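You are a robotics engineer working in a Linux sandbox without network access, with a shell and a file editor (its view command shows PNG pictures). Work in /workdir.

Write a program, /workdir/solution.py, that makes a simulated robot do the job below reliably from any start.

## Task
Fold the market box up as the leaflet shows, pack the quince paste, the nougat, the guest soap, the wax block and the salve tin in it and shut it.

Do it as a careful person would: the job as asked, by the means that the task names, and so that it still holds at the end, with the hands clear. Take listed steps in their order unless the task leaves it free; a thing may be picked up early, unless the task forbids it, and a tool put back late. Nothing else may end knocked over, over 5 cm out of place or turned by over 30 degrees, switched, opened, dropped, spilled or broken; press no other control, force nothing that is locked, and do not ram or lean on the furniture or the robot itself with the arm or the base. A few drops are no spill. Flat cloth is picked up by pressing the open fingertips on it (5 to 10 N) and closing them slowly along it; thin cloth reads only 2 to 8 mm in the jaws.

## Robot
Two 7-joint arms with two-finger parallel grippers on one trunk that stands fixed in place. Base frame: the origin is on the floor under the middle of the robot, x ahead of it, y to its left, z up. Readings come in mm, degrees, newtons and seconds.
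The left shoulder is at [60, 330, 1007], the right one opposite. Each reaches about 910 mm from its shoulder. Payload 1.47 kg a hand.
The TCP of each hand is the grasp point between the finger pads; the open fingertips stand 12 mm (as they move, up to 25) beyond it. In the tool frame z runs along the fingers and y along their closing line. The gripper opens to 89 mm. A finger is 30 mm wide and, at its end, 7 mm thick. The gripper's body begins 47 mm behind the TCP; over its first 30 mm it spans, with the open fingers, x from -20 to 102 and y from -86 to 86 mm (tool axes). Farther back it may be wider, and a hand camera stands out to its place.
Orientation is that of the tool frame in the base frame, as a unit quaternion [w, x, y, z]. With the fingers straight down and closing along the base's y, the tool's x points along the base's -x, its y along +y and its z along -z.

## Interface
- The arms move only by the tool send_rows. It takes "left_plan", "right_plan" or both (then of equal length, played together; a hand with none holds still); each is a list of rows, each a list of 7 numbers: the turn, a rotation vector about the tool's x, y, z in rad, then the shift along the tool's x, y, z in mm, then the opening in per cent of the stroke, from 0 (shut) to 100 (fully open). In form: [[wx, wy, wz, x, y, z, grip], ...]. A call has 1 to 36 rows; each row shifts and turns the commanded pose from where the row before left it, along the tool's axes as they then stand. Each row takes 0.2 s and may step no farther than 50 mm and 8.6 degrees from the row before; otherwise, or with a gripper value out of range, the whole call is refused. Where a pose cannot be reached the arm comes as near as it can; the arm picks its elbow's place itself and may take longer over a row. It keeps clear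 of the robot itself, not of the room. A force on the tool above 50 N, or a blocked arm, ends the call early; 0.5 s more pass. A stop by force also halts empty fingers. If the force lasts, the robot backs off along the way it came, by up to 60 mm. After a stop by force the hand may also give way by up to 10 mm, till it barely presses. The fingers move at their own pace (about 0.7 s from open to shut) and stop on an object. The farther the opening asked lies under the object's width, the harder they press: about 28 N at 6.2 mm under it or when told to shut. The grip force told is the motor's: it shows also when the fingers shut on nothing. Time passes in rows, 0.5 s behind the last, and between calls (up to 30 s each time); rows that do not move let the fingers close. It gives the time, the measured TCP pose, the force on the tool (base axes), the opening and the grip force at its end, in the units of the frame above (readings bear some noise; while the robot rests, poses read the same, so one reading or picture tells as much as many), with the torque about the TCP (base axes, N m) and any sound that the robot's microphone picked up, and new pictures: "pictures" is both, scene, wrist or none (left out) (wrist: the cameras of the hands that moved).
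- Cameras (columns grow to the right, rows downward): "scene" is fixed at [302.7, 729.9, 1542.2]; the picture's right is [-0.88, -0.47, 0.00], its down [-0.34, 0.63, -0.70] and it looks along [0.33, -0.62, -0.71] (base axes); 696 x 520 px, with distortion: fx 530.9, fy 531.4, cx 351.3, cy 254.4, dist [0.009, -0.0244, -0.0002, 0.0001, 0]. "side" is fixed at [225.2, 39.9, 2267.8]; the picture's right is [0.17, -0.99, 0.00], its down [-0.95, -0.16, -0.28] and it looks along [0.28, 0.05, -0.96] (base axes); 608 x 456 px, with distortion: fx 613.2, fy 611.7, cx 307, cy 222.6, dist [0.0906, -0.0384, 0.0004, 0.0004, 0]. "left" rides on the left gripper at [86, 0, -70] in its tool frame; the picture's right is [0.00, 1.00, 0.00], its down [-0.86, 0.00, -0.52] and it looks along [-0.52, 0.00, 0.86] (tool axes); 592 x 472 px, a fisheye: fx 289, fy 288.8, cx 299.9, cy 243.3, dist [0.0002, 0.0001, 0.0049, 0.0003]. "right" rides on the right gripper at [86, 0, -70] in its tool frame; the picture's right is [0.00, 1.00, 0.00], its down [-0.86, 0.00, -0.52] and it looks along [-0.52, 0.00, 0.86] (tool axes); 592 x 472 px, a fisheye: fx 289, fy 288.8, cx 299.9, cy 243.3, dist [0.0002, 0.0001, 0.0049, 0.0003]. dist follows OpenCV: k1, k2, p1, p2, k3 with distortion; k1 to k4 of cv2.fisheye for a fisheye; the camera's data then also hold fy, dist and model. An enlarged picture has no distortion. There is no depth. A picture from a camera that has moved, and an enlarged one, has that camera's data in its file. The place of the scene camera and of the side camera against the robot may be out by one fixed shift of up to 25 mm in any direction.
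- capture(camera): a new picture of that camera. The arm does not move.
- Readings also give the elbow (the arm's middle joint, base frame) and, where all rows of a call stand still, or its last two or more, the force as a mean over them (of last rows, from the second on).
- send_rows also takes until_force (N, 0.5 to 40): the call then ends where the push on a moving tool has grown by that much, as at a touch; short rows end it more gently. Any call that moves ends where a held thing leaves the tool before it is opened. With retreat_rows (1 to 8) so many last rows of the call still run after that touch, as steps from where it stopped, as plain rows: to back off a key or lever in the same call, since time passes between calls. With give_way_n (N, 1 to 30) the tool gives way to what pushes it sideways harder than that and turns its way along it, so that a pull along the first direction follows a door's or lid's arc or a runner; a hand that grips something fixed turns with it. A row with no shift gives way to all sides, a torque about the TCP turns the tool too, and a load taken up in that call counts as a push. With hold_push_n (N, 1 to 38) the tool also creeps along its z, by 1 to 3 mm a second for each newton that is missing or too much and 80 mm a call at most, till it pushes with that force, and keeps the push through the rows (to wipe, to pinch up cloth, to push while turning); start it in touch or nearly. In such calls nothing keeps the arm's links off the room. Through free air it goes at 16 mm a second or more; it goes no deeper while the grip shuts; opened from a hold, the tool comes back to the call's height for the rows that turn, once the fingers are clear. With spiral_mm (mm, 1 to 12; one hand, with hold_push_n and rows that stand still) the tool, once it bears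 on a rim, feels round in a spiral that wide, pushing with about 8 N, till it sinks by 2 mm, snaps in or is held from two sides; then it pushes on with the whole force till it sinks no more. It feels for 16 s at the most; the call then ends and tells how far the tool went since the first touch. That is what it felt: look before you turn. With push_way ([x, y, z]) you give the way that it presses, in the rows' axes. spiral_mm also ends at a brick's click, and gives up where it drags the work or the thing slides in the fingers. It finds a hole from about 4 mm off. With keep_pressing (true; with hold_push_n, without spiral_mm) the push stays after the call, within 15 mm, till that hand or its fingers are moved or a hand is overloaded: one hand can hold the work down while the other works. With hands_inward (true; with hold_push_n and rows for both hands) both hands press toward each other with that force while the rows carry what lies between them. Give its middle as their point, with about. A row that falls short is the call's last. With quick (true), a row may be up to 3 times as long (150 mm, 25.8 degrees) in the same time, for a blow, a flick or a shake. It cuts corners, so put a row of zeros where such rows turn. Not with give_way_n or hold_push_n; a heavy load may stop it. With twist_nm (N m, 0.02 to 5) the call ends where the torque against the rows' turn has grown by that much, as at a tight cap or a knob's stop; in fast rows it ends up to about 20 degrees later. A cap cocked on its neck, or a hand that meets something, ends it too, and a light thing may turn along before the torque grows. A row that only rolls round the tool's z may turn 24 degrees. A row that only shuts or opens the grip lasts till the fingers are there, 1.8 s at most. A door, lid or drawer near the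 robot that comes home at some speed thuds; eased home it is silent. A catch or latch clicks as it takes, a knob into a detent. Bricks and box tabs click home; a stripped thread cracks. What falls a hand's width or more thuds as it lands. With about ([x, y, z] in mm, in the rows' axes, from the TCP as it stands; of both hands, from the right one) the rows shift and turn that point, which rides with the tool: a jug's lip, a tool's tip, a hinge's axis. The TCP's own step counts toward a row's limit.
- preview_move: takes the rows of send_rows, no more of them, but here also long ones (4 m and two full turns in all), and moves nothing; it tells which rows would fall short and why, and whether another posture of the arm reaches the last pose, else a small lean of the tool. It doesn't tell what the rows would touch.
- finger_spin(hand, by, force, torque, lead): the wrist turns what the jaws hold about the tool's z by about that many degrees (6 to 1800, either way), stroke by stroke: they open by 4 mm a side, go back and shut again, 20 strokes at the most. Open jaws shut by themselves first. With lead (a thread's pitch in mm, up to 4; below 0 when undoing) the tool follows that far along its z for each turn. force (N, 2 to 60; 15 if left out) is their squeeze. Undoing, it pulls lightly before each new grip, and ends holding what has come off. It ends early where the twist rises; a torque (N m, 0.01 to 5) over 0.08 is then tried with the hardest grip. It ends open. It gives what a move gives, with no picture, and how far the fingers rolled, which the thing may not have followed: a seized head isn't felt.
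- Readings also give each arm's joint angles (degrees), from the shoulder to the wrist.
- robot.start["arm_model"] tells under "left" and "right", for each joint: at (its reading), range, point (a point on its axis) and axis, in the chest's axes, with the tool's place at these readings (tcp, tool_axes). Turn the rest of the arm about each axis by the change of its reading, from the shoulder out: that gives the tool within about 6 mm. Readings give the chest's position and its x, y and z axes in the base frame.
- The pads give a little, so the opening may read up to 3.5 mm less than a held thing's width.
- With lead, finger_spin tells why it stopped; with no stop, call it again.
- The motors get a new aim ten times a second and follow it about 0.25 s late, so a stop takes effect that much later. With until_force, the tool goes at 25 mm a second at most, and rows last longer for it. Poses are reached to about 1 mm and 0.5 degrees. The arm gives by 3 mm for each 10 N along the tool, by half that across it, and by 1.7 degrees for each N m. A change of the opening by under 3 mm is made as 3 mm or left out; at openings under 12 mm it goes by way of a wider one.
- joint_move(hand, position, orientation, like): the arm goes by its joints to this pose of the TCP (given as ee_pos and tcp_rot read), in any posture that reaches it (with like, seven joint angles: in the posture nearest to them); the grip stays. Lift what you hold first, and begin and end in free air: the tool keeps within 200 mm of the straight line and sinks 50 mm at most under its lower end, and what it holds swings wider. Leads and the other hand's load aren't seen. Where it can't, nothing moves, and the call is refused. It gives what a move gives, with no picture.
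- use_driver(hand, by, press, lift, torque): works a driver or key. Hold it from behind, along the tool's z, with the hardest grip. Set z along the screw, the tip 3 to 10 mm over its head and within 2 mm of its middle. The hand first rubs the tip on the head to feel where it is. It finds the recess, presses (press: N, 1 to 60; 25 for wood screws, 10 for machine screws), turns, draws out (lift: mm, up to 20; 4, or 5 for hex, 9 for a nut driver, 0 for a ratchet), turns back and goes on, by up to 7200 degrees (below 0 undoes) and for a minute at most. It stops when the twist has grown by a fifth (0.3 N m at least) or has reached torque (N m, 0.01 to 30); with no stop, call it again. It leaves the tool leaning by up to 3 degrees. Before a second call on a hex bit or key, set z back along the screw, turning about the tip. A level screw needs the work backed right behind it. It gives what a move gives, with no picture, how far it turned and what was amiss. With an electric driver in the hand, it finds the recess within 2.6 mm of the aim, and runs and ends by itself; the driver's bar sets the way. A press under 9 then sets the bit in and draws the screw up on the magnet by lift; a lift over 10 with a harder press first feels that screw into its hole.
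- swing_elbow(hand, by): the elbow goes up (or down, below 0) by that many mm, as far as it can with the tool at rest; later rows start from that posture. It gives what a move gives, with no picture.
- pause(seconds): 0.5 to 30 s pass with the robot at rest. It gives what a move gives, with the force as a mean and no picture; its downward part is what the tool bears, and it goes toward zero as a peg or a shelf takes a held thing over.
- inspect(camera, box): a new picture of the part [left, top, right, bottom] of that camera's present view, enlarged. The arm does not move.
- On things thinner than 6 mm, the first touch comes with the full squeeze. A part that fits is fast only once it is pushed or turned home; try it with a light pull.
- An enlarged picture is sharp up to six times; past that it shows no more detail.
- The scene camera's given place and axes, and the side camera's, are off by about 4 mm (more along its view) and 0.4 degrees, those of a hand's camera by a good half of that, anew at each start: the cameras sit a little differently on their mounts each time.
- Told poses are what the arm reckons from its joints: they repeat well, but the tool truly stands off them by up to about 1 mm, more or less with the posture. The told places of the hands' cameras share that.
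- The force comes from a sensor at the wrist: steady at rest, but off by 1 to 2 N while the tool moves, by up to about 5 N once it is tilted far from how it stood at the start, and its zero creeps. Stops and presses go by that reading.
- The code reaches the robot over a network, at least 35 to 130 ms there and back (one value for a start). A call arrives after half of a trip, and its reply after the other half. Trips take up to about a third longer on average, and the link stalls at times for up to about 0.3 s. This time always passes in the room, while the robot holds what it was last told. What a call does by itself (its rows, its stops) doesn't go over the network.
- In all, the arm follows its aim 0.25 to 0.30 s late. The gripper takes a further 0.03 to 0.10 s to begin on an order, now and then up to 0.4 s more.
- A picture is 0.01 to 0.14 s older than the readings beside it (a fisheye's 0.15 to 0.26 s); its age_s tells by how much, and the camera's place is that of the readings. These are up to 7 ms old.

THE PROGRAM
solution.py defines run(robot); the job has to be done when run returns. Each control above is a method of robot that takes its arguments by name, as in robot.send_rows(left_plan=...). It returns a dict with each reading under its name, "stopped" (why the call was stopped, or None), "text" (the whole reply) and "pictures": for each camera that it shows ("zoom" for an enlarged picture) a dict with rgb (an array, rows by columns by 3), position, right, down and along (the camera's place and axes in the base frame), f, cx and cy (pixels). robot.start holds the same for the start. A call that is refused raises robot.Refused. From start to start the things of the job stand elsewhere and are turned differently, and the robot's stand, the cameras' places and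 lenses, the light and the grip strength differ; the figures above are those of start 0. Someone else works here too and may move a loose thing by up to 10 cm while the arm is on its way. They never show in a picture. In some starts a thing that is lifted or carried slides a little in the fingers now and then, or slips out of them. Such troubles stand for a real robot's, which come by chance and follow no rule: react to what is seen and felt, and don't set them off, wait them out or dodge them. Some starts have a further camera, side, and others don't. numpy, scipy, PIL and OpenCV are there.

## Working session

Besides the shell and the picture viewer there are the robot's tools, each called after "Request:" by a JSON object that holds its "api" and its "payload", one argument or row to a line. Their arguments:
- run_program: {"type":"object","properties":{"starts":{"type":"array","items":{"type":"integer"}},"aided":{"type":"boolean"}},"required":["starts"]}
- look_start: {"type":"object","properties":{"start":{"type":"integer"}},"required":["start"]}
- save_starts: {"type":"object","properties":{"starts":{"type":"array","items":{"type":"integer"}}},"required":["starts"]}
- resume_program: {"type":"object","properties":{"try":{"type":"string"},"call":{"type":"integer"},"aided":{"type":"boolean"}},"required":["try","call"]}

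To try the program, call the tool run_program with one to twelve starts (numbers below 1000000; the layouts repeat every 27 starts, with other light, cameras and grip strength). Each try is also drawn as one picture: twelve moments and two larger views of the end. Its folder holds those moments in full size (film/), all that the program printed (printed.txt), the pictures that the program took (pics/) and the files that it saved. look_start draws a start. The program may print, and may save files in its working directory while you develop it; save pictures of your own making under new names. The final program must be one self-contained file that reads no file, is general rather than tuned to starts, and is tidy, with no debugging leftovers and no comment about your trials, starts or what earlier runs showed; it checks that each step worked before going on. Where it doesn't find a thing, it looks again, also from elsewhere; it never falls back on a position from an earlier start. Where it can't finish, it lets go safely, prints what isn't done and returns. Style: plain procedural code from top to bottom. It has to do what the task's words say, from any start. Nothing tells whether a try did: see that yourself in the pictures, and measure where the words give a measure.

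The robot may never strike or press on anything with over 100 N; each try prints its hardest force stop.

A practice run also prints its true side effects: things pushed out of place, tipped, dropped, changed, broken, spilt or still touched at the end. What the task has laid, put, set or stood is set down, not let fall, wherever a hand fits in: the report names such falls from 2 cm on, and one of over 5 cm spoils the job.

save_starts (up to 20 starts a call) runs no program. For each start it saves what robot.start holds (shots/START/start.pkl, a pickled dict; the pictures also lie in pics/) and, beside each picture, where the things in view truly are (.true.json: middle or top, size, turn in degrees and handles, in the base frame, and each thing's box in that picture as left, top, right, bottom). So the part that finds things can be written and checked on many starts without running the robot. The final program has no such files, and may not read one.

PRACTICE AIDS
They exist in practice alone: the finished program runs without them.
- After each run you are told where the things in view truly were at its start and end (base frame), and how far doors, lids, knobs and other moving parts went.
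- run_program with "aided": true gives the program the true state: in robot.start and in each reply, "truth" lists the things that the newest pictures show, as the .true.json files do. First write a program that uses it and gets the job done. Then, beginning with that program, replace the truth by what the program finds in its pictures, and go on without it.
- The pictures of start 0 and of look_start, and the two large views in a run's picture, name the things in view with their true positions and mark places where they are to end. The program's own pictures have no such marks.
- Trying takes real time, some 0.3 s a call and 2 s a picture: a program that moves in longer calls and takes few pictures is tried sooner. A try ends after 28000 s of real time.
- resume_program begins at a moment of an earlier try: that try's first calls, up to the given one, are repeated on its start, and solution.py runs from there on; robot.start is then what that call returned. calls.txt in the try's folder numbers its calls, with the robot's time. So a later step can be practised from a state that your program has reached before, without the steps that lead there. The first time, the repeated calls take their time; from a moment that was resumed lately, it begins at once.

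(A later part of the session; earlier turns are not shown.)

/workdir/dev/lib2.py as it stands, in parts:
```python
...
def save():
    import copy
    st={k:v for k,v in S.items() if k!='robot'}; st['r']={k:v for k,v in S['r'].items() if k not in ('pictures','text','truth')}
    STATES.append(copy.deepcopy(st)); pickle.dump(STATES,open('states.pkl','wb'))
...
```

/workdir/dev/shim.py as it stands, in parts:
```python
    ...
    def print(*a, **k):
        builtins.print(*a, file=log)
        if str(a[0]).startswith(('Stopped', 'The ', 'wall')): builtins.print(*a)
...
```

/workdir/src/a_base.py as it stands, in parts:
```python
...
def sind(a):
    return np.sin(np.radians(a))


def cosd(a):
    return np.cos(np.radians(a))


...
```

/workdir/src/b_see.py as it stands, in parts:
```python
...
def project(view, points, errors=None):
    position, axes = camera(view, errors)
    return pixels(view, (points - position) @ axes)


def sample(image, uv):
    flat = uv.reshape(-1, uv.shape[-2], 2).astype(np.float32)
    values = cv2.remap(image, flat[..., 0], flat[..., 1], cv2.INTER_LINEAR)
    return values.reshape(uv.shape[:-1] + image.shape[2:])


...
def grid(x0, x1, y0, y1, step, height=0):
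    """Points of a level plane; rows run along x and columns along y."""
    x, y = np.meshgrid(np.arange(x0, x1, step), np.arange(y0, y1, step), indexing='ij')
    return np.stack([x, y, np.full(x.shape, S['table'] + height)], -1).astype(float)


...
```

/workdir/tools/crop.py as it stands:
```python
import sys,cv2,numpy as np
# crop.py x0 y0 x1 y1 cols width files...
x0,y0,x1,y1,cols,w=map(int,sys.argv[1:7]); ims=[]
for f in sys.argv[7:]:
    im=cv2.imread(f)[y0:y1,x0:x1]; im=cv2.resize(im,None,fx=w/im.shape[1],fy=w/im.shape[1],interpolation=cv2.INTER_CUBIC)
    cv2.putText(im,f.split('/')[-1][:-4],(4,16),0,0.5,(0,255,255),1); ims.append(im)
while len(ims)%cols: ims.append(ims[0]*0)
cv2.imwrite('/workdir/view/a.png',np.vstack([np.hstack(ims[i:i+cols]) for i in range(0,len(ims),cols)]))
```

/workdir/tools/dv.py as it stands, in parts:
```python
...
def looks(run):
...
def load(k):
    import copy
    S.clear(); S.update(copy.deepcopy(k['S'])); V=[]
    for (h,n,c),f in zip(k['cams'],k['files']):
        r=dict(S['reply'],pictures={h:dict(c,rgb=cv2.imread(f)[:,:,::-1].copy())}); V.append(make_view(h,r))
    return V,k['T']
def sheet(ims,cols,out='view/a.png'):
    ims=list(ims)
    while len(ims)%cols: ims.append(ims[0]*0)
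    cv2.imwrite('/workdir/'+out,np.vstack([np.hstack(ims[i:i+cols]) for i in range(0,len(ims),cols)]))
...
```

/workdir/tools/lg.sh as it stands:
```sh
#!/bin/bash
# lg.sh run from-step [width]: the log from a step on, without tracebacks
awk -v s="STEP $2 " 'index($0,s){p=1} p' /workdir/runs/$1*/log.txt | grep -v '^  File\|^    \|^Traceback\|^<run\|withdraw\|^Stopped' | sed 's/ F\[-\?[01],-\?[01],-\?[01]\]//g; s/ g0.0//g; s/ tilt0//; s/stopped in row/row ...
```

```bash
cd /workdir; cat runs/043_start0/calls.txt | sed -n 115,135p | cut -c1-200; ls runs/043_start0/pics | tail -8; ls runs/043_start0/film; cat runs/043_start0/printed.txt | tail -20; cat dev/s2.py | head -120
```

```text
115 190.6 s send_rows
116 190.9 s capture
117 191.0 s capture
118 192.7 s send_rows
119 194.7 s send_rows
120 196.4 s send_rows
121 198.1 s send_rows
122 200.3 s send_rows
123 202.2 s send_rows
124 205.8 s send_rows
125 207.9 s send_rows
126 209.1 s send_rows
127 211.0 s send_rows
128 212.4 s send_rows
129 214.7 s send_rows
130 214.8 s capture
131 217.1 s send_rows
132 218.3 s send_rows
133 221.1 s send_rows
134 222.5 s send_rows
135 226.0 s send_rows
134_scene.json
134_scene.png
138_right.json
138_right.png
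139_scene.json
139_scene.png
154_scene.json
154_scene.png
00_0s.png
01_26s.png
02_43s.png
03_63s.png
04_86s.png
05_104s.png
06_120s.png
07_143s.png
08_162s.png
09_182s.png
10_202s.png
11_226s.png
Stopped: stopped in row 9 (right hand): the force on the tool passed its limit at 52 N (the readings are from after the stop); the commanded pose is now the measured one. Not done: folding and locking the front wall, folding up the back wall, folding the lid's flap, folding the lid's wings, setting the box back on the table, packing the goods, shutting the box.
wall 743 sim 226
def prism(E,u,R,side,depth=22,floor=2.5):
    n=unit(np.cross(R[:,2],u)); n*=np.sign(n@side); d=abs(R.T@n)
    P=E+depth*R[:,2]-n*(1+max(15.5*d[0]+6.5*d[1],8*d[0]+13.5*d[1]))
    return tip(P+R[:,2]*max(0,floor+low(R)-P[2])/R[2,2],R)
def seat():
    R=lean(-45,12)@down(0)
    go(right=[tip([40,-68,80],R,0),tip([30,-68,62],R,0)],rest=1)
    r=go(right=tip([30,-68,44],R,0),step=4,until_force=15,tag='seat')
    go(right=tip([50,-75,90],R,0))
def lid_edge(a,dx=0):
    R=lean(0,42)@down(180); u=vec(0,cosd(a),sind(a))
    return prism(vec(125+dx,70.7,0.9)+125*u,u,R,vec(0,-sind(a),cosd(a)),18)
def back_up():
    Rp=down(-90)
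    go(left=[here('left',(-3,0,8)),lift('left',65)])
    fly(left=tip([-86.3,0,65],Rp,30),right=[lift('right',120),tip([190,190,70],lean(0,42)@down(180))])
    go(left=tip([-86.3,0,24],Rp,30))
    go(left=tip([-86.3,0,24],Rp,0),rest=3,tag='pinch')
    go(left=tip([-86.3,0,64],Rp,0),tag='lift')
    look((0,100,30),220)
    go(right=[lid_edge(14,45),lid_edge(14)],step=30)
    go(left=tip([-86.3,0,23],Rp,0),tag='down',step=20)
    look((0,100,30),220)
    go(right=[lid_edge(a) for a in range(20,98,11)],step=30,tag='back')
    look((0,100,30),220)
    go(right=[lid_edge(a) for a in (80,65,50,35,20)],step=35)
    look((0,100,30),220)
def on_lid(a,sg,r=135):
    R=lean(90+90*sg,18)@down(90+90*sg); u=vec(0,cosd(a),sind(a)); n=vec(0,-sind(a),cosd(a))
    return touch(vec(-15*sg,70.7,0.9)+r*u+n,n,R)
def press_lid(h,sg,a0,r=135):
    go(**{h:[on_lid(a,sg,r) for a in np.linspace(a0,0,int(a0/8)+2)]},step=20,tag='lid down')
    go(**{h:here(h)},rest=3,hold_push_n=22,keep_pressing=True,push_way=downward(h),tag='hold')
def flap_fork(a,f,gap,x=54):
    v=vec(0,cosd(a+f),sind(a+f))
    return tip(vec(x,70.7+183*cosd(a),0.9+183*sind(a))+22*v,frame([-1,0,0],v),gap)
def flap_in():
    go(right=here('right',(45,0,30)))
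    go(right=flap_fork(30,0,50,150),tag='side on')
    print(S['r']['right_joint angles'])
    go(right=[flap_fork(30,0,50),flap_fork(34,0,20),flap_fork(38,0,5)],rest=2,tag='fork')
    look((0,150,60),220)
    go(right=[flap_fork(38,f,5) for f in range(8,100,8)],tag='twist')
    print(S['r']['right_joint angles'])
    look((0,150,60),220)
    go(right=[flap_fork(34,70,20),flap_fork(30,50,40),flap_fork(30,50,40,150)],tag='out')
    look((0,150,60),220)
def on_tray(a,sg):
    R=lean(90+90*sg,18)@down(90+90*sg); u=vec(0,-cosd(a),sind(a)); n=vec(0,sind(a),cosd(a))
    return touch(vec(-15*sg,70.7,0.9)+65*u+n,n,R)
def wing_in(sg):
    h,o=('left','right') if sg<0 else ('right','left')
    out=90-90*sg
    def R_(a): return lean(out,np.interp(a,[60,150],[40,8]))@down(np.interp(a,[50,120],[180-out,90]))
    def arc(a,r=33):
        u=vec(sg*cosd(a),0,sind(a)); n=vec(sg*sind(a),0,-cosd(a))
        return touch(vec(sg*82,195,1)+r*u+n,n,R_(a))
    if sg>0:
        go(left=here('left',gap=40),right=tip([165,185,45],R_(0)),rest=1)
        fly(left=[lift('left',110),on_lid(50,1)])
    else:
        go(left=[here('left',(0,0,40)),tip([-165,185,75],R_(0))])
        go(right=[lift('right',110),tip([15,30,110],on_tray(0,sg)[1].T@on_tray(0,sg)[1]@lean(0,18)@down(0))]+[on_tray(a,sg) for a in (40,30,20,10,2)],tag='tray')
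    go(**{h:[tip([sg*155,195,12],R_(0)),tip([sg*108,195,12],R_(0))]},tag='under')
    look((0,150,30),220)
    if sg<0: go(right=[here('right',(0,0,75)),on_lid(50,sg)])
    press_lid(o,sg,40)
    look((0,150,30),220)
    go(**{h:[arc(a) for a in range(50,171,12)]},step=30,tag='wing')
    go(**{h:here(h,(0,0,-20))},step=4,until_force=15,tag='flat')
    look((0,150,30),220)
    go(**{h:[arc(a) for a in (160,140,120,100)]+[tip([sg*110,195,80],R_(150))]})
    look((0,150,30),220)
```

View /workdir/runs/043_start0/film.png

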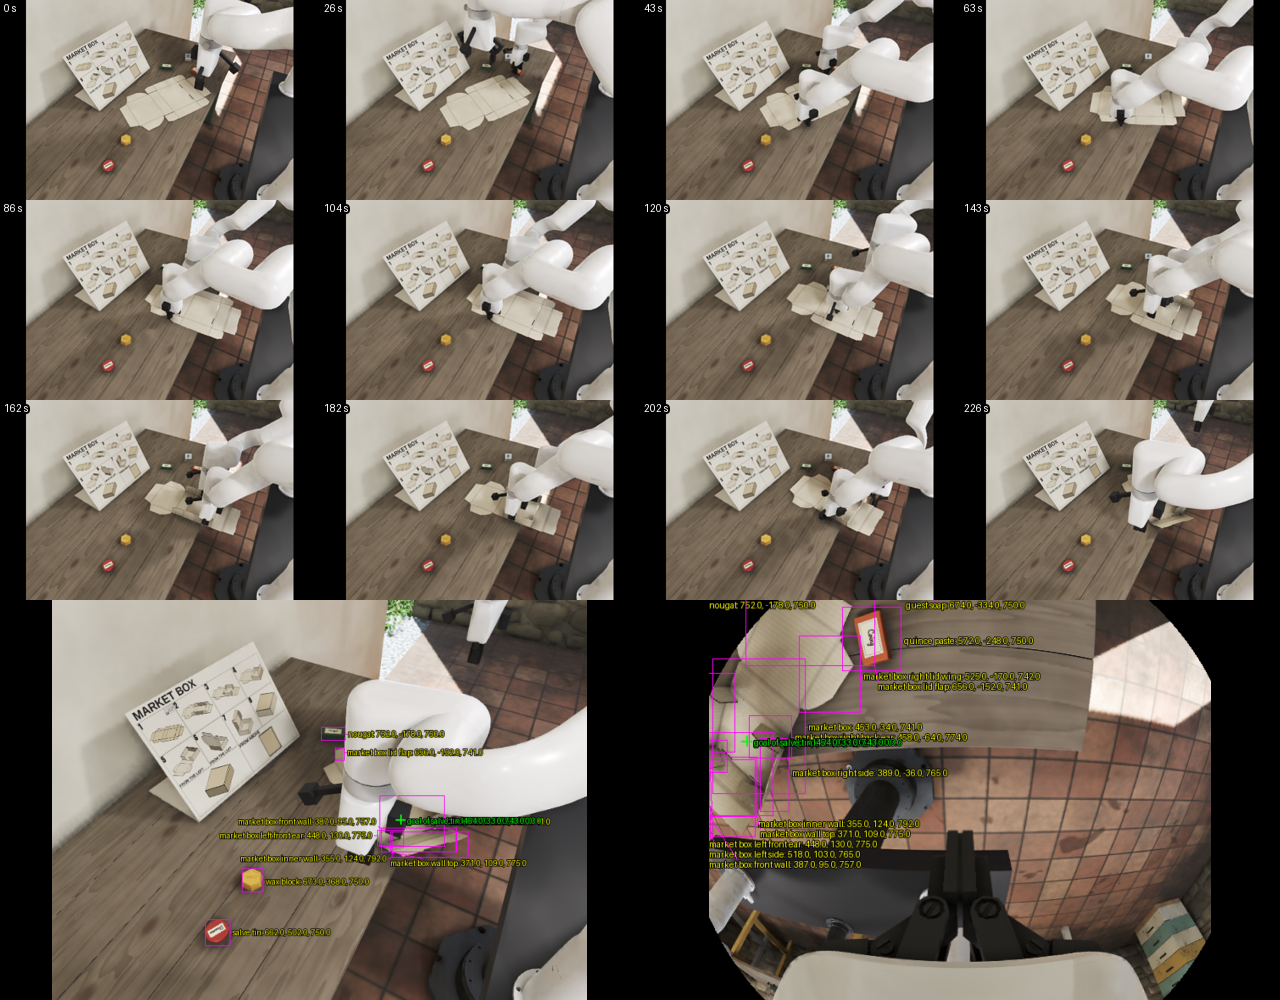

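```bash
cd /workdir; python3 -c "
from PIL import Image
print(Image.open('runs/043_start0/film/10_202s.png').size)"; python3 tools/crop.py 330 190 640 430 3 1260 runs/043_start0/pics/139_scene.png runs/043_start0/film/10_202s.png runs/043_start0/pics/154_scene.png; cat dev/s1.py | head -150
```

```text
(640, 400)
def cage(path):
    boxtruth(); c0=S['c'].copy(); a0=S['T']['market box']['yaw']
    pts={'left':vec(-122.5,132.5,0),'right':vec(101,-137,0)}; off={'left':vec(-12,5,0),'right':vec(8,-8,0)}
    def at(h,c,a,z,o=0): return world(c+rz(a)@(pts[h]+o*off[h])+[0,0,z],down(a))
    fly(**{h:at(h,c0,a0,50,1) for h in HANDS})
    go(**{h:at(h,c0,a0,5,1) for h in HANDS})
    z={}
    for h in HANDS:
        go(**{h:at(h,c0,a0,-5,1)},step=3,until_force=3)
        z[h]=pose(h)[0][2]-at(h,c0,a0,0)[0][2]-1.5
    way={h:[at(h,c0,a0,z[h])] for h in HANDS}
    q=np.array([[c0[0],c0[1],a0]]+path)
    for i in range(len(q)-1):
        for s in np.linspace(0,1,9)[1:]:
            p=q[i]+(q[i+1]-q[i])*s
            for h in HANDS: way[h].append(at(h,vec(p[0],p[1],740),p[2],z[h]))
    go(**way,step=25,ang=5,rest=1)
    go(**{h:[at(h,vec(p[0],p[1],740),p[2],z[h]+1,.4),at(h,vec(p[0],p[1],740),p[2],70,.4)] for h in HANDS})
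    cap('scene'); boxtruth()
def side_up(sg,top=144,flat=0):
    h,o=('left','right') if sg<0 else ('right','left')
    out=90-90*sg
    RH=lean(180-out,15)@down(180-out)
    def R_(a): return lean(out,np.interp(a,[60,150],[35,5]))@down(np.interp(a,[40,110],[180-out,90]))
    def corner(x,z): return tip(vec(sg*x,-52,z)-R_(0)[:,0]*14,R_(0))
    def arc(a,r=36):
        u=vec(sg*cosd(a),0,sind(a)); n=vec(sg*sind(a),0,-cosd(a))
        return touch(vec(sg*86.3,np.interp(a,[50,110],[-52,5]),1)+r*u+n,n,R_(a))
    if sg<0:
        fly(**{o:[lift(o,90),tip([-sg*25,25,80],RH)],h:[lift(h,100),corner(175,80)]})
        hold(o,[-sg*25,25],RH,20)
    else:
        fly(**{h:[lift(h,100),corner(175,80)]})
    go(**{h:[corner(150,-27),corner(121,-27),corner(121,-10),corner(121,10)]+[arc(a) for a in range(40,top,12)]+[arc(top)]},step=30,rest=1,tag='side')
    if flat:
        go(**{h:tip([sg*46,5,22],down(90))},cont=True)
        go(**{h:tip([sg*46,5,-8],down(90))},step=5,until_force=flat,tag='flat')
        look()
        go(**{h:tip([sg*48,5,22],down(90))})
    go(**{h:[arc(a) for a in (top-20,top-40,110)]+[tip([sg*115,0,80],R_(150))]},cont=True)
    look(); boxtruth()
def ear_in(sg,e):
    h='left' if sg<0 else 'right'
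    R=down(90)
    def at(x,y,z=16,gap=62): return finger(vec(sg*x,e*y,z),(-sg,0,0),R,gap)
    def shut(gap,z=16): return tip([sg*(87.5-gap/2),e*36,z],R,gap)
    go(**{h:[at(135,102,70),at(135,102),at(95,106),at(66,100),at(53,80),at(50,55)]+[shut(g) for g in (36,26,18,12)]},rest=1,tag='ear')
    go(**{h:[shut(24),shut(24,70)]},quiet=True)
    if e>0: look(); boxtruth()


def brace(y=25,f=30):
    R=down(90); gap=45
    def at(x,z): return finger(vec(x-3.3,y,z+1.8),(-1,0,0),R,gap)
    go(left=[at(-112,72),at(-112,30),at(-98,22),at(-87,4)],step=25,tag='brace')
    go(left=here('left'),rest=3,hold_push_n=f,keep_pressing=True,push_way=downward('left'),tag='hold')
    look((0,0,30))
def scoop(a,dx=0):
    r=np.interp(a,[10,75],[50,92]); R=lean(-90,np.interp(a,[40,88],[0,12]))@lean(0,45)@down(0)
    u=vec(0,-cosd(a),sind(a)); n=unit(np.cross(R[:,2],u)); d=abs(R.T@n)
    E=vec(83+dx,-70.7,0.9)+r*u
    return tip(E+22*R[:,2]-n*(1+max(15.5*d[0]+6.5*d[1],8*d[0]+13.5*d[1])),R),R
def reach(R,n):
    d=R.T@n
    return 11.5*abs(d[0])+3.3*abs(d[1])+4*(np.hypot(d[0],d[2])-d[2])
def roll(b):
    psi=np.interp(b,[0,40,60,75,95,145],[20,2,12,24,35,90]); c=vec(cosd(psi),-sind(psi),0); t=min(b,90)
    n=vec(0,cosd(b),-sind(b)); out=np.interp(b,[0,38,60,110,140],[30,20,-2.5,-2,0])
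    r=np.interp(b,[100,150],[36,46])
    P=vec(np.interp(b,[40,70,95,145],[42,34,34,52]),-70.7+5.7*sind(t)+r*sind(b),51.3+5.7*cosd(t)+r*cosd(b))
    l=20
    for i in range(3):
        R=lean(-psi,l)@down(90-psi); C=P-n*(.9+reach(R,n)); K=vec(86.3,-71.3,0)-C
        D=K@c-max(0,K@[sind(psi),cosd(psi),0]-15.5)/np.tan(np.radians(psi))*(b>60)+out
        l=np.clip(np.degrees(np.arctan2(C[2]-34,D)),0,35)
    return finger(C,-c,R,np.clip(D/cosd(l)-3.3,8,88))
def front():
    up=lambda a,dx=0: scoop(a,dx)[0]
    go(right=[up(a) for a in (40,50,60,70,80,87)]+[roll(-6)],step=30,tag='up',cont=True)
    look((0,-40,30))
    for a,b in ((0,60),(60,82.5),(82.5,105),(105,150)):
        go(right=[roll(x) for x in np.arange(a+7.5,b+1,7.5)],step=30,tag='roll %d'%b,cont=True)
        look((0,-40,30))
    R=down(0)
    def at(g,z): return tip([48,-71.8+g/2,z],R,g)
    go(right=[at(25,9),at(22,9),at(19,10),at(16,11.5),at(13,13)],cont=True,tag='close')
    look((0,-40,30))
    go(right=tip([48,-67.8,14],R,0),rest=2,cont=True,tag='squeeze')
    look((0,-40,30))
    go(right=tip([48,-67.8,14],R,30),rest=1,cont=True)
    go(right=tip([48,-67.8,90],R,30),cont=True)
    look((0,-40,30))Traceback (most recent call last):
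  File "/workdir/tools/crop.py", line 8, in <module>
    cv2.imwrite('/workdir/view/a.png',np.vstack([np.hstack(ims[i:i+cols]) for i in range(0,len(ims),cols)]))
                                                 ~~~~~~~~~^^^^^^^^^^^^^^^
    return _nx.concatenate(arrs, 1, dtype=dtype, casting=casting)
           ~~~~~~~~~~~~~~~^^^^^^^^^^^^^^^^^^^^^^^^^^^^^^^^^^^^^^^
ValueError: all the input array dimensions except for the concatenation axis must match exactly, but along dimension 0, the array at index 0 has size 975 and the array at index 1 has size 854
```

View /workdir/view/a.png

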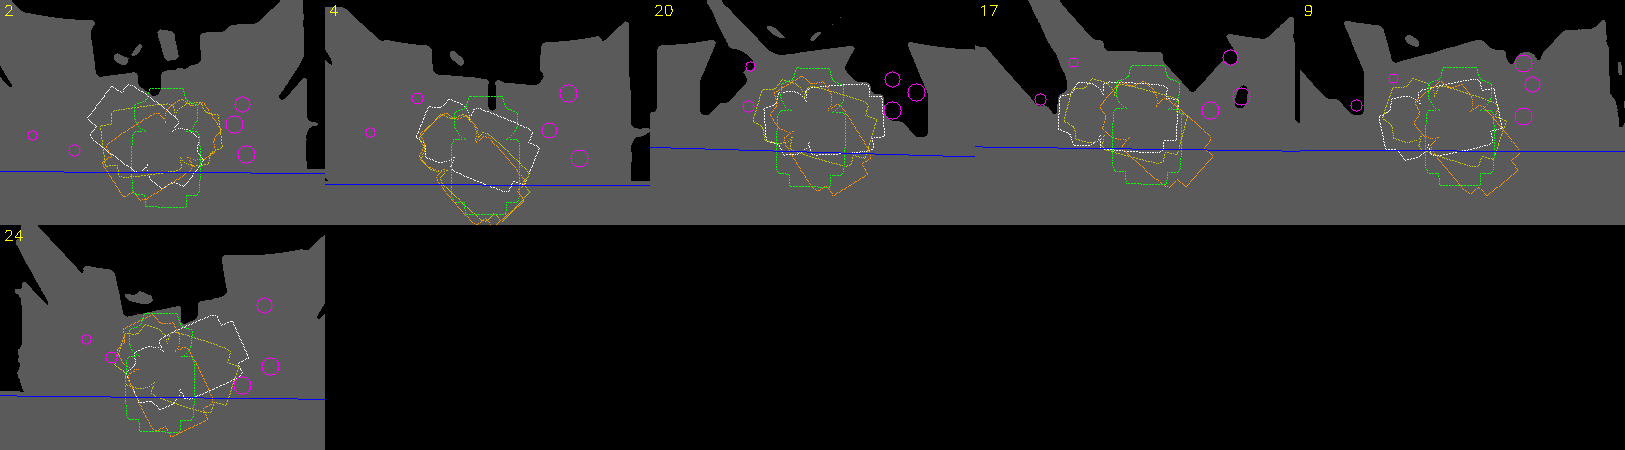

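```bash
cd /workdir; python3 tools/crop.py 330 190 640 430 2 1260 runs/043_start0/pics/139_scene.png runs/043_start0/pics/154_scene.png; python3 -c "
from PIL import Image
a=Image.open('view/a.png'); b=Image.open('runs/043_start0/film/10_202s.png').crop((300,140,560,340)).resize((780,600),Image.LANCZOS)
c=Image.new('RGB',(max(a.width,780),a.height+600)); c.paste(a,(0,0)); c.paste(b,(0,a.height)); c.save('view/a.png')"
```

```text
(no output)
```

View /workdir/view/a.png

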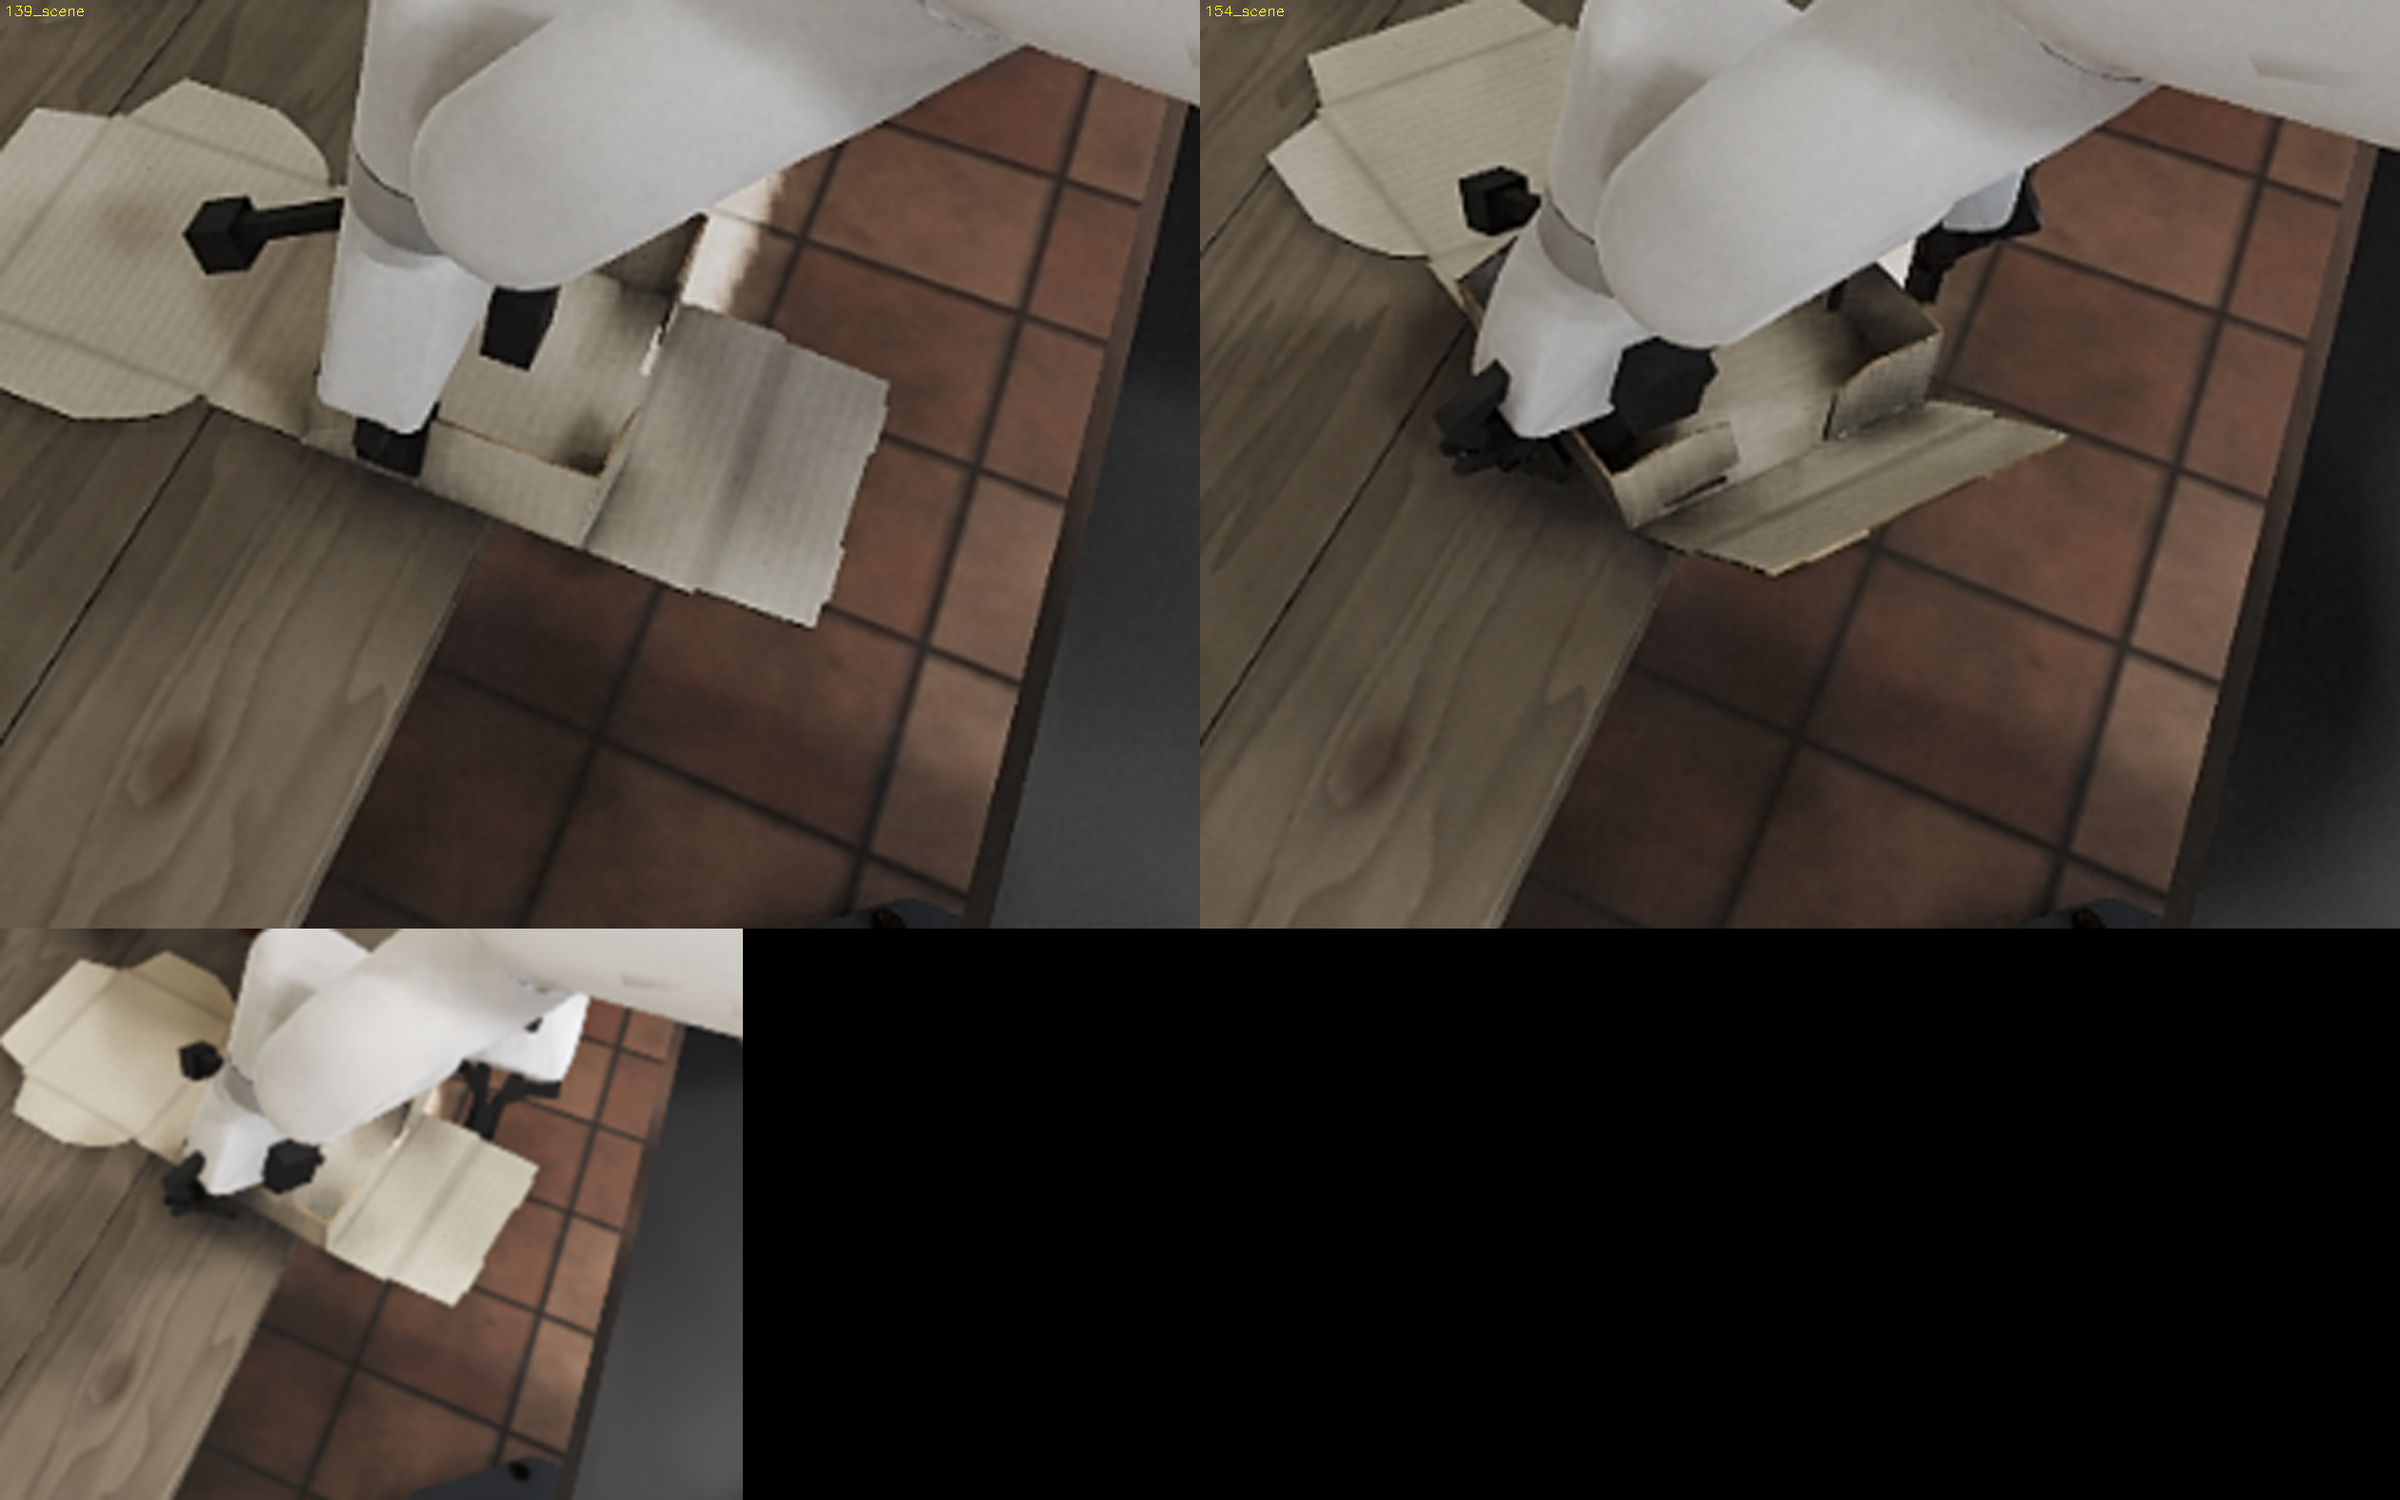

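```bash
cd /workdir; tools/lg.sh 043_start4 0 170 | tail -42; echo; tools/lg.sh 043_start20 0 150 | head -48
```

```text
==== STEP 0 survey after call 0  wall 0
#1 4s survey_views L[600,450,377] g88.8 R[601,-400,377] g88.8 
#4 7s survey_views L[598,191,349] g88.8 R[600,-131,350] g88.8 
   fit find_blank L1 0.99 [500.6, 14.3, -22.1] z741.7 moved [0.1, 0.1, 0.0] err(-0.3,2.4,-0.1) 
   edge [ 3.63e+02 -2.00e-03] wa[704, 311, 34] err(-0.7,2.8,0) z750 sa[568, 498, 0] err(0.2,1.2,-7) z750 tilt0 qu[725, -293, 87] err(1.5,1.6,-0) z750 tilt0 no[467, -338, 
==== STEP 1 bring_blank after call 7  wall 36
#8 21s guide_blank L[-135,136,30] R[107,-143,29] 
   fit see_blank L2 0.88 [500.6, 11.7, -22.2] z741.7 moved [-0.0, -2.6, -0.1] err(0.7,-0.0,-0.2) 
#12 25s guide_blank L[-137,138,7] R[109,-144,7] 
#13 27s guide_blank L[-135,137,-2] row 5 (left hand): touch
#14 28s guide_blank R[109,-144,-2] row 5 (right hand): touch
#15 36s guide_blank L[-47,182,0] F[-3,1,6] R[-84,-167,0] F[5,-2,9] 
#16 38s guide_blank L[-42,182,-1] F[-2,1,6] R[-94,-166,-1] F[4,-2,9] 
#17 39s guide_blank L[-43,184,68] R[-99,-168,69] 
   fit see_blank L3 0.77 [451.8, 40.4, -68.7] z739.9 moved [6.5, 5.1, 2.2] err(-0.4,-0.1,0.3) 
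#20 45s guide_blank L[-136,137,30] R[136,137,29] 
   fit see_blank L4 0.99 [452.8, 38.9, -68.4] z739.9 moved [1.0, -1.5, 0.3] err(1.3,0.3,0.6) 
#23 47s guide_blank L[-136,138,7] R[136,138,7] 
#24 48s guide_blank L[-135,138,0] row 5 (left hand): touch
#25 50s guide_blank R[137,138,0] row 5 (right hand): touch
#26 58s guide_blank L[-87,119,0] F[0,2,5] R[143,31,1] F[0,3,8] 
#27 60s guide_blank L[-91,121,67] R[145,27,66] 
   fit see_blank L5 0.99 [402.6, 38.4, -88.3] z739.8 moved [3.7, -1.8, 1.6] err(1.6,1.5,-0.3) 
#30 64s bring_blank L[-75,29,121] g88.8 R[75,31,121] g88.8 
#34 68s bring_blank L[-166,31,120] g88.8 R[165,30,121] g88.8 
   fit bring_blank L7 0.99 [402.2, 40.0, -88.5] z740.1 moved [-0.4, 1.6, -0.1] err(0.0,1.2,-0.5) 
==== STEP 2 fold_sides after call 37  wall 218
#38 74s hold_base L[-24,25,80] R[175,-51,119] 
#39 75s hold_base L[-25,26,8] 
#40 76s press_down L[-25,27,5] F[-4,-6,22] 
#41 78s press_down L[-25,27,5] F[-2,-4,19] 
#42 80s side_up R[186,-69,72] 
#43 82s side_up R[150,-67,-34] F[1,-3,5]  | row 6 (right hand): the force on the tool passed its limit at 50 N (the readings are from after the stop); the commande
wall 292 sim 96

==== STEP 0 survey after call 0  wall 0
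#1 2s survey_views L[600,450,377] g88.7 R[600,-399,377] g88.7 
#4 5s survey_views L[600,192,348] g88.7 R[600,-131,347] g88.7 
   fit find_blank L1 0.94 [620.4, -76.4, 4.3] z740.6 moved [-1.1, 0.5, 0.1] err(1.5,1.5,0.3) 
   edge [ 5.13e+02 -2.00e-03] wa[675, 286, 27] err(0.6,0.9,4) z750 sa[834, 277, 0] err(0.8,0.6,-7) z750 tilt0 qu[657, -290, 22] err(1.7,0.4,-0) z750 t
==== STEP 1 bring_blank after call 6  wall 30
#7 18s take L[73,357,53] g66.1 
   see L2 wa[676, 282, 22] err(2.1,-2.5,-1) z750
#9 21s take L[82,355,25] g66.1 
#10 22s take L[83,353,7] g66.1 
#11 24s take L[82,354,8] g47.3 row 1 (left hand): the held thing left the tool
#12 24s take L[82,354,8] g47.3 row 1 (left hand): the held thing left the tool
#13 25s take L[82,354,8] g47.3 
#14 26s take L[82,354,8] g47.3 
#15 28s take L[82,354,11] g66.1 
#16 29s take L[83,354,80] g66.1 
#17 32s take L[72,355,52] g66.1 
   see L3 wa[678, 284, 23] err(3.6,-0.4,0) z750
#19 33s take L[85,355,26] g66.1 
#20 35s take L[84,354,7] g66.1 
#21 36s take L[84,355,8] g48.1 
#22 37s take L[84,355,8] g48.1 
#23 38s take L[84,355,11] g65.5 
#24 39s take L[84,355,79] g65.5 
#25 42s take L[75,356,52] g65.5 
   see L4 wa[678, 283, 22] err(3.4,0.0,-0) z750
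#27 43s take L[85,355,27] g65.5 
#28 44s take L[84,354,7] g65.5 
#29 46s take L[84,354,8] g48.1 
#30 47s take L[85,354,8] g48.1 
#31 48s take L[85,354,11] g65.5 
#32 49s take L[84,354,79] g65.5 
#33 52s take L[76,356,53] g65.5 
   see L5 wa[680, 282, 22] err(3.6,-0.1,0) z750
#35 53s take L[86,353,26] g65.5 
#36 54s take L[86,353,7] g65.5 
#37 55s take L[85,353,8] g48.1 
#38 56s take L[85,353,8] g48.1 
#39 58s take L[85,353,11] g65.5 
#40 59s take L[85,354,79] g65.5 
#41 61s take L[77,354,53] g65.5 
   see L6 wa[680, 281, 23] err(4.1,-0.1,2) z750
#43 62s take L[86,352,26] g65.5 
#44 64s take L[86,352,7] g65.5 
#45 64s take L[85,352,7] g48.4 
#46 66s take L[85,352,7] g48.4 
#47 67s take L[85,352,11] g66.1 
#48 68s take L[85,352,80] g66.1 
```

```bash
cd /workdir; grep -n "wax" dev/s3.py dev/lib2.py | head; sed -n 1,60p tools/dv.py; python3 - <<'E'
import json,glob
for s in (0,4,20,21):
    for f in sorted(glob.glob('shots/%d/pics/*scene.true.json'%s)):
        t=json.load(open(f)); t=t if isinstance(t,list) else t.get('things',t)
        print(s,[ (x['size'],x['yaw']) for x in t if x['name']=='wax block'])
E
ls runs/043_start20/pics | head -20
```

```text
dev/s3.py:57:       'wax block':('left',43,30,60,(-52,25)),'salve tin':('left',46,0,10,(52,26)),'guest soap':('right',56,0,180,(0,30))}
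import sys,pickle,json,glob,time,numpy as np,cv2
for f in sorted(glob.glob('/workdir/src/[a-e]_*.py')): exec(compile(open(f).read(),f,'exec'))
def truth(s):
    T={}
    for f in glob.glob(f'/workdir/shots/{s}/pics/*.true.json'):
        for t in json.load(open(f))['things']: T[t['name']]=t
    return T
def fresh():
    S.clear(); S.update({'table':740.,'table doubt':15,'mount':{h:np.zeros(6) for h in HANDS},'angles':{}})
def start(s):
    fresh(); st=pickle.load(open(f'/workdir/shots/{s}/start.pkl','rb')); S['reply']=st
    return [make_view(h,st) for h in HANDS],truth(s)
def draw(view,names=PANELS,k=2):
    im=cv2.resize(view['rgb'][:,:,::-1],None,fx=k,fy=k,interpolation=cv2.INTER_CUBIC)
    cs,_=cv2.findContours(cv2.resize(view['clear'],None,fx=k,fy=k),0,1); cv2.drawContours(im,cs,-1,(255,0,0),1)
    ch=model_edges(view,S['angles'],names)
    if ch:
        for u in project(view,place_edges(ch,S['angles'],S['box'],S['table'])[0]): cv2.circle(im,tuple(np.round(((u+.5)*k-.5)*8).astype(int)),8,(0,0,255),-1,16,3)
    return im
def looks(run):
    d=glob.glob('/workdir/runs/%s*'%run)[0]; LK=pickle.load(open(d+'/looks.pkl','rb'))
    pics={}
    for f in glob.glob(d+'/pics/*.json'):
        if 'true' in f or 'scene' in f or 'side' in f or 'zoom' in f: continue
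        pics.setdefault(tuple(np.round(json.load(open(f))['position'],1)),[]).append(f[:-4]+'png')
    for k in LK:
        k['files']=[]
        for h,n,c in k['cams']:
            fs=sorted(pics[tuple(np.round(c['position'],1))]); k['files'].append(fs[0])
            if len(fs)>1: pics[tuple(np.round(c['position'],1))]=fs[1:]
    return LK
def load(k):
    import copy
    S.clear(); S.update(copy.deepcopy(k['S'])); V=[]
    for (h,n,c),f in zip(k['cams'],k['files']):
        r=dict(S['reply'],pictures={h:dict(c,rgb=cv2.imread(f)[:,:,::-1].copy())}); V.append(make_view(h,r))
    return V,k['T']
def sheet(ims,cols,out='view/a.png'):
    ims=list(ims)
    while len(ims)%cols: ims.append(ims[0]*0)
    cv2.imwrite('/workdir/'+out,np.vstack([np.hstack(ims[i:i+cols]) for i in range(0,len(ims),cols)]))
def boxerr(T):
    b=T['market box']; e=rz(-b['yaw'])@vec(*(S['box'][:2]-b['centre'][:2]),0); return vec(e[0],e[1],wrap(S['box'][2]-b['yaw'])).round(1)
0 [([50.0, 43.0, 20.0], 31.0)]
4 [([50.0, 43.0, 20.0], -176.0)]
20 [([50.0, 43.0, 20.0], 173.0)]
21 [([50.0, 43.0, 20.0], 88.0)]
000_left.json
000_left.png
000_right.json
000_right.png
000_scene.json
000_scene.png
000_side.json
000_side.png
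002_left.json
002_left.png
003_right.json
003_right.png
005_left.json
005_left.png
007_right.json
007_right.png
010_left.json
010_left.png
022_left.json
022_left.png
```

```bash
cd /workdir; sed -n 50,100p dev/s3.py; cat > /tmp/w.py <<'E'
exec(open('/workdir/tools/dv.py').read())
LK=looks('043_start20'); ims=[]
for i in (2,5):
    V,T=load(LK[i]); t=T['wax block']; x,y=t['centre'][:2]
    P=grid(x-50,x+50,y-50,y+50,.25,20); im=sample(V[0]['rgb'],project(V[0],P))[:,:,::-1].copy()
    for k in range(6):
        a=t['yaw']+60*k; cv2.circle(im,(int(200+100*sind(a)),int(200+100*cosd(a))),3,(255,0,0),-1)
    print(t); ims.append(im)
sheet(ims,2)
E
python3 /tmp/w.py
```

```text
    both()
    go(right=[flank(-75,58,10),flank(-110,80,20)])
    go(left=[over(4,60),over(0,60),over(-3,60)],step=5,tag='0')
    both()
    go(left=[here('left',(0,15,25)),here('left',(0,60,80))])
    both(); look((0,0,50),200)
GOODS={'quince paste':('right',36,90,180,(-39,-27)),'nougat':('right',34,90,180,(39,-28)),
       'wax block':('left',43,30,60,(-52,25)),'salve tin':('left',46,0,10,(52,26)),'guest soap':('right',56,0,180,(0,30))}
def outward(h,p): return np.degrees(np.arctan2(p[1]-(330 if h=='left' else -330),p[0]-60))
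def pack(name):
    h,w,off,sym,slot=GOODS[name]; t=S['T'][name]; p=vec(*t['centre'][:2],740)
    o=outward(h,p); a=t['yaw']+off+90; a=o+(a-o+sym/2)%sym-sym/2
    R=down(a); g=min(88,w+26)
    fly(**{h:[lift(h,110),world(p+[0,0,110],R,g)]}); cap(h)
    go(**{h:world(p+[0,0,7],R,g)})
    go(**{h:world(p+[0,0,7],R,w)},quiet=True)
    go(**{h:here(h,gap=0)},rest=2,tag='grip')
    z=pose(h)[0][2]-740
    by=np.degrees(np.arctan2(S['B'][1,0],S['B'][0,0])); o=outward(h,W([*slot,0]))
    Rp=down(o+(by-o+90)%180-90)
    def at(dz,g=0): return (W([*slot,z+1.8+dz]),Rp,g)
    fly(**{h:[here(h,(0,0,70)),at(68)]},fast=1,rest=2,tag='over'); cap(h)
    go(**{h:at(26)})
    go(**{h:at(-3)},step=5,until_force=3,tag='down')
    go(**{h:here(h,gap=w+5)},rest=1)
    go(**{h:here(h,(0,0,110))}); cap(h)
    t=S['T'][name]; print('   ',name,np.round(L(t['centre']),1),t['yaw'],t['tilt'])
def park(h): fly(**{h:[lift(h,150),(vec(430,330 if h=='left' else -330,1000),down(0),0)]})
{'name': 'wax block', 'centre': [674.0, 285.0, 750.0], 'size': [50.0, 43.0, 20.0], 'yaw': 173.0, 'tilt': 0, 'foot_top_z': [740.0, 760.0], 't': 18.4}
{'name': 'wax block', 'centre': [676.0, 282.0, 750.0], 'size': [50.0, 43.0, 20.0], 'yaw': 172.0, 'tilt': 0, 'foot_top_z': [740.0, 760.0], 't': 51.5}
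```

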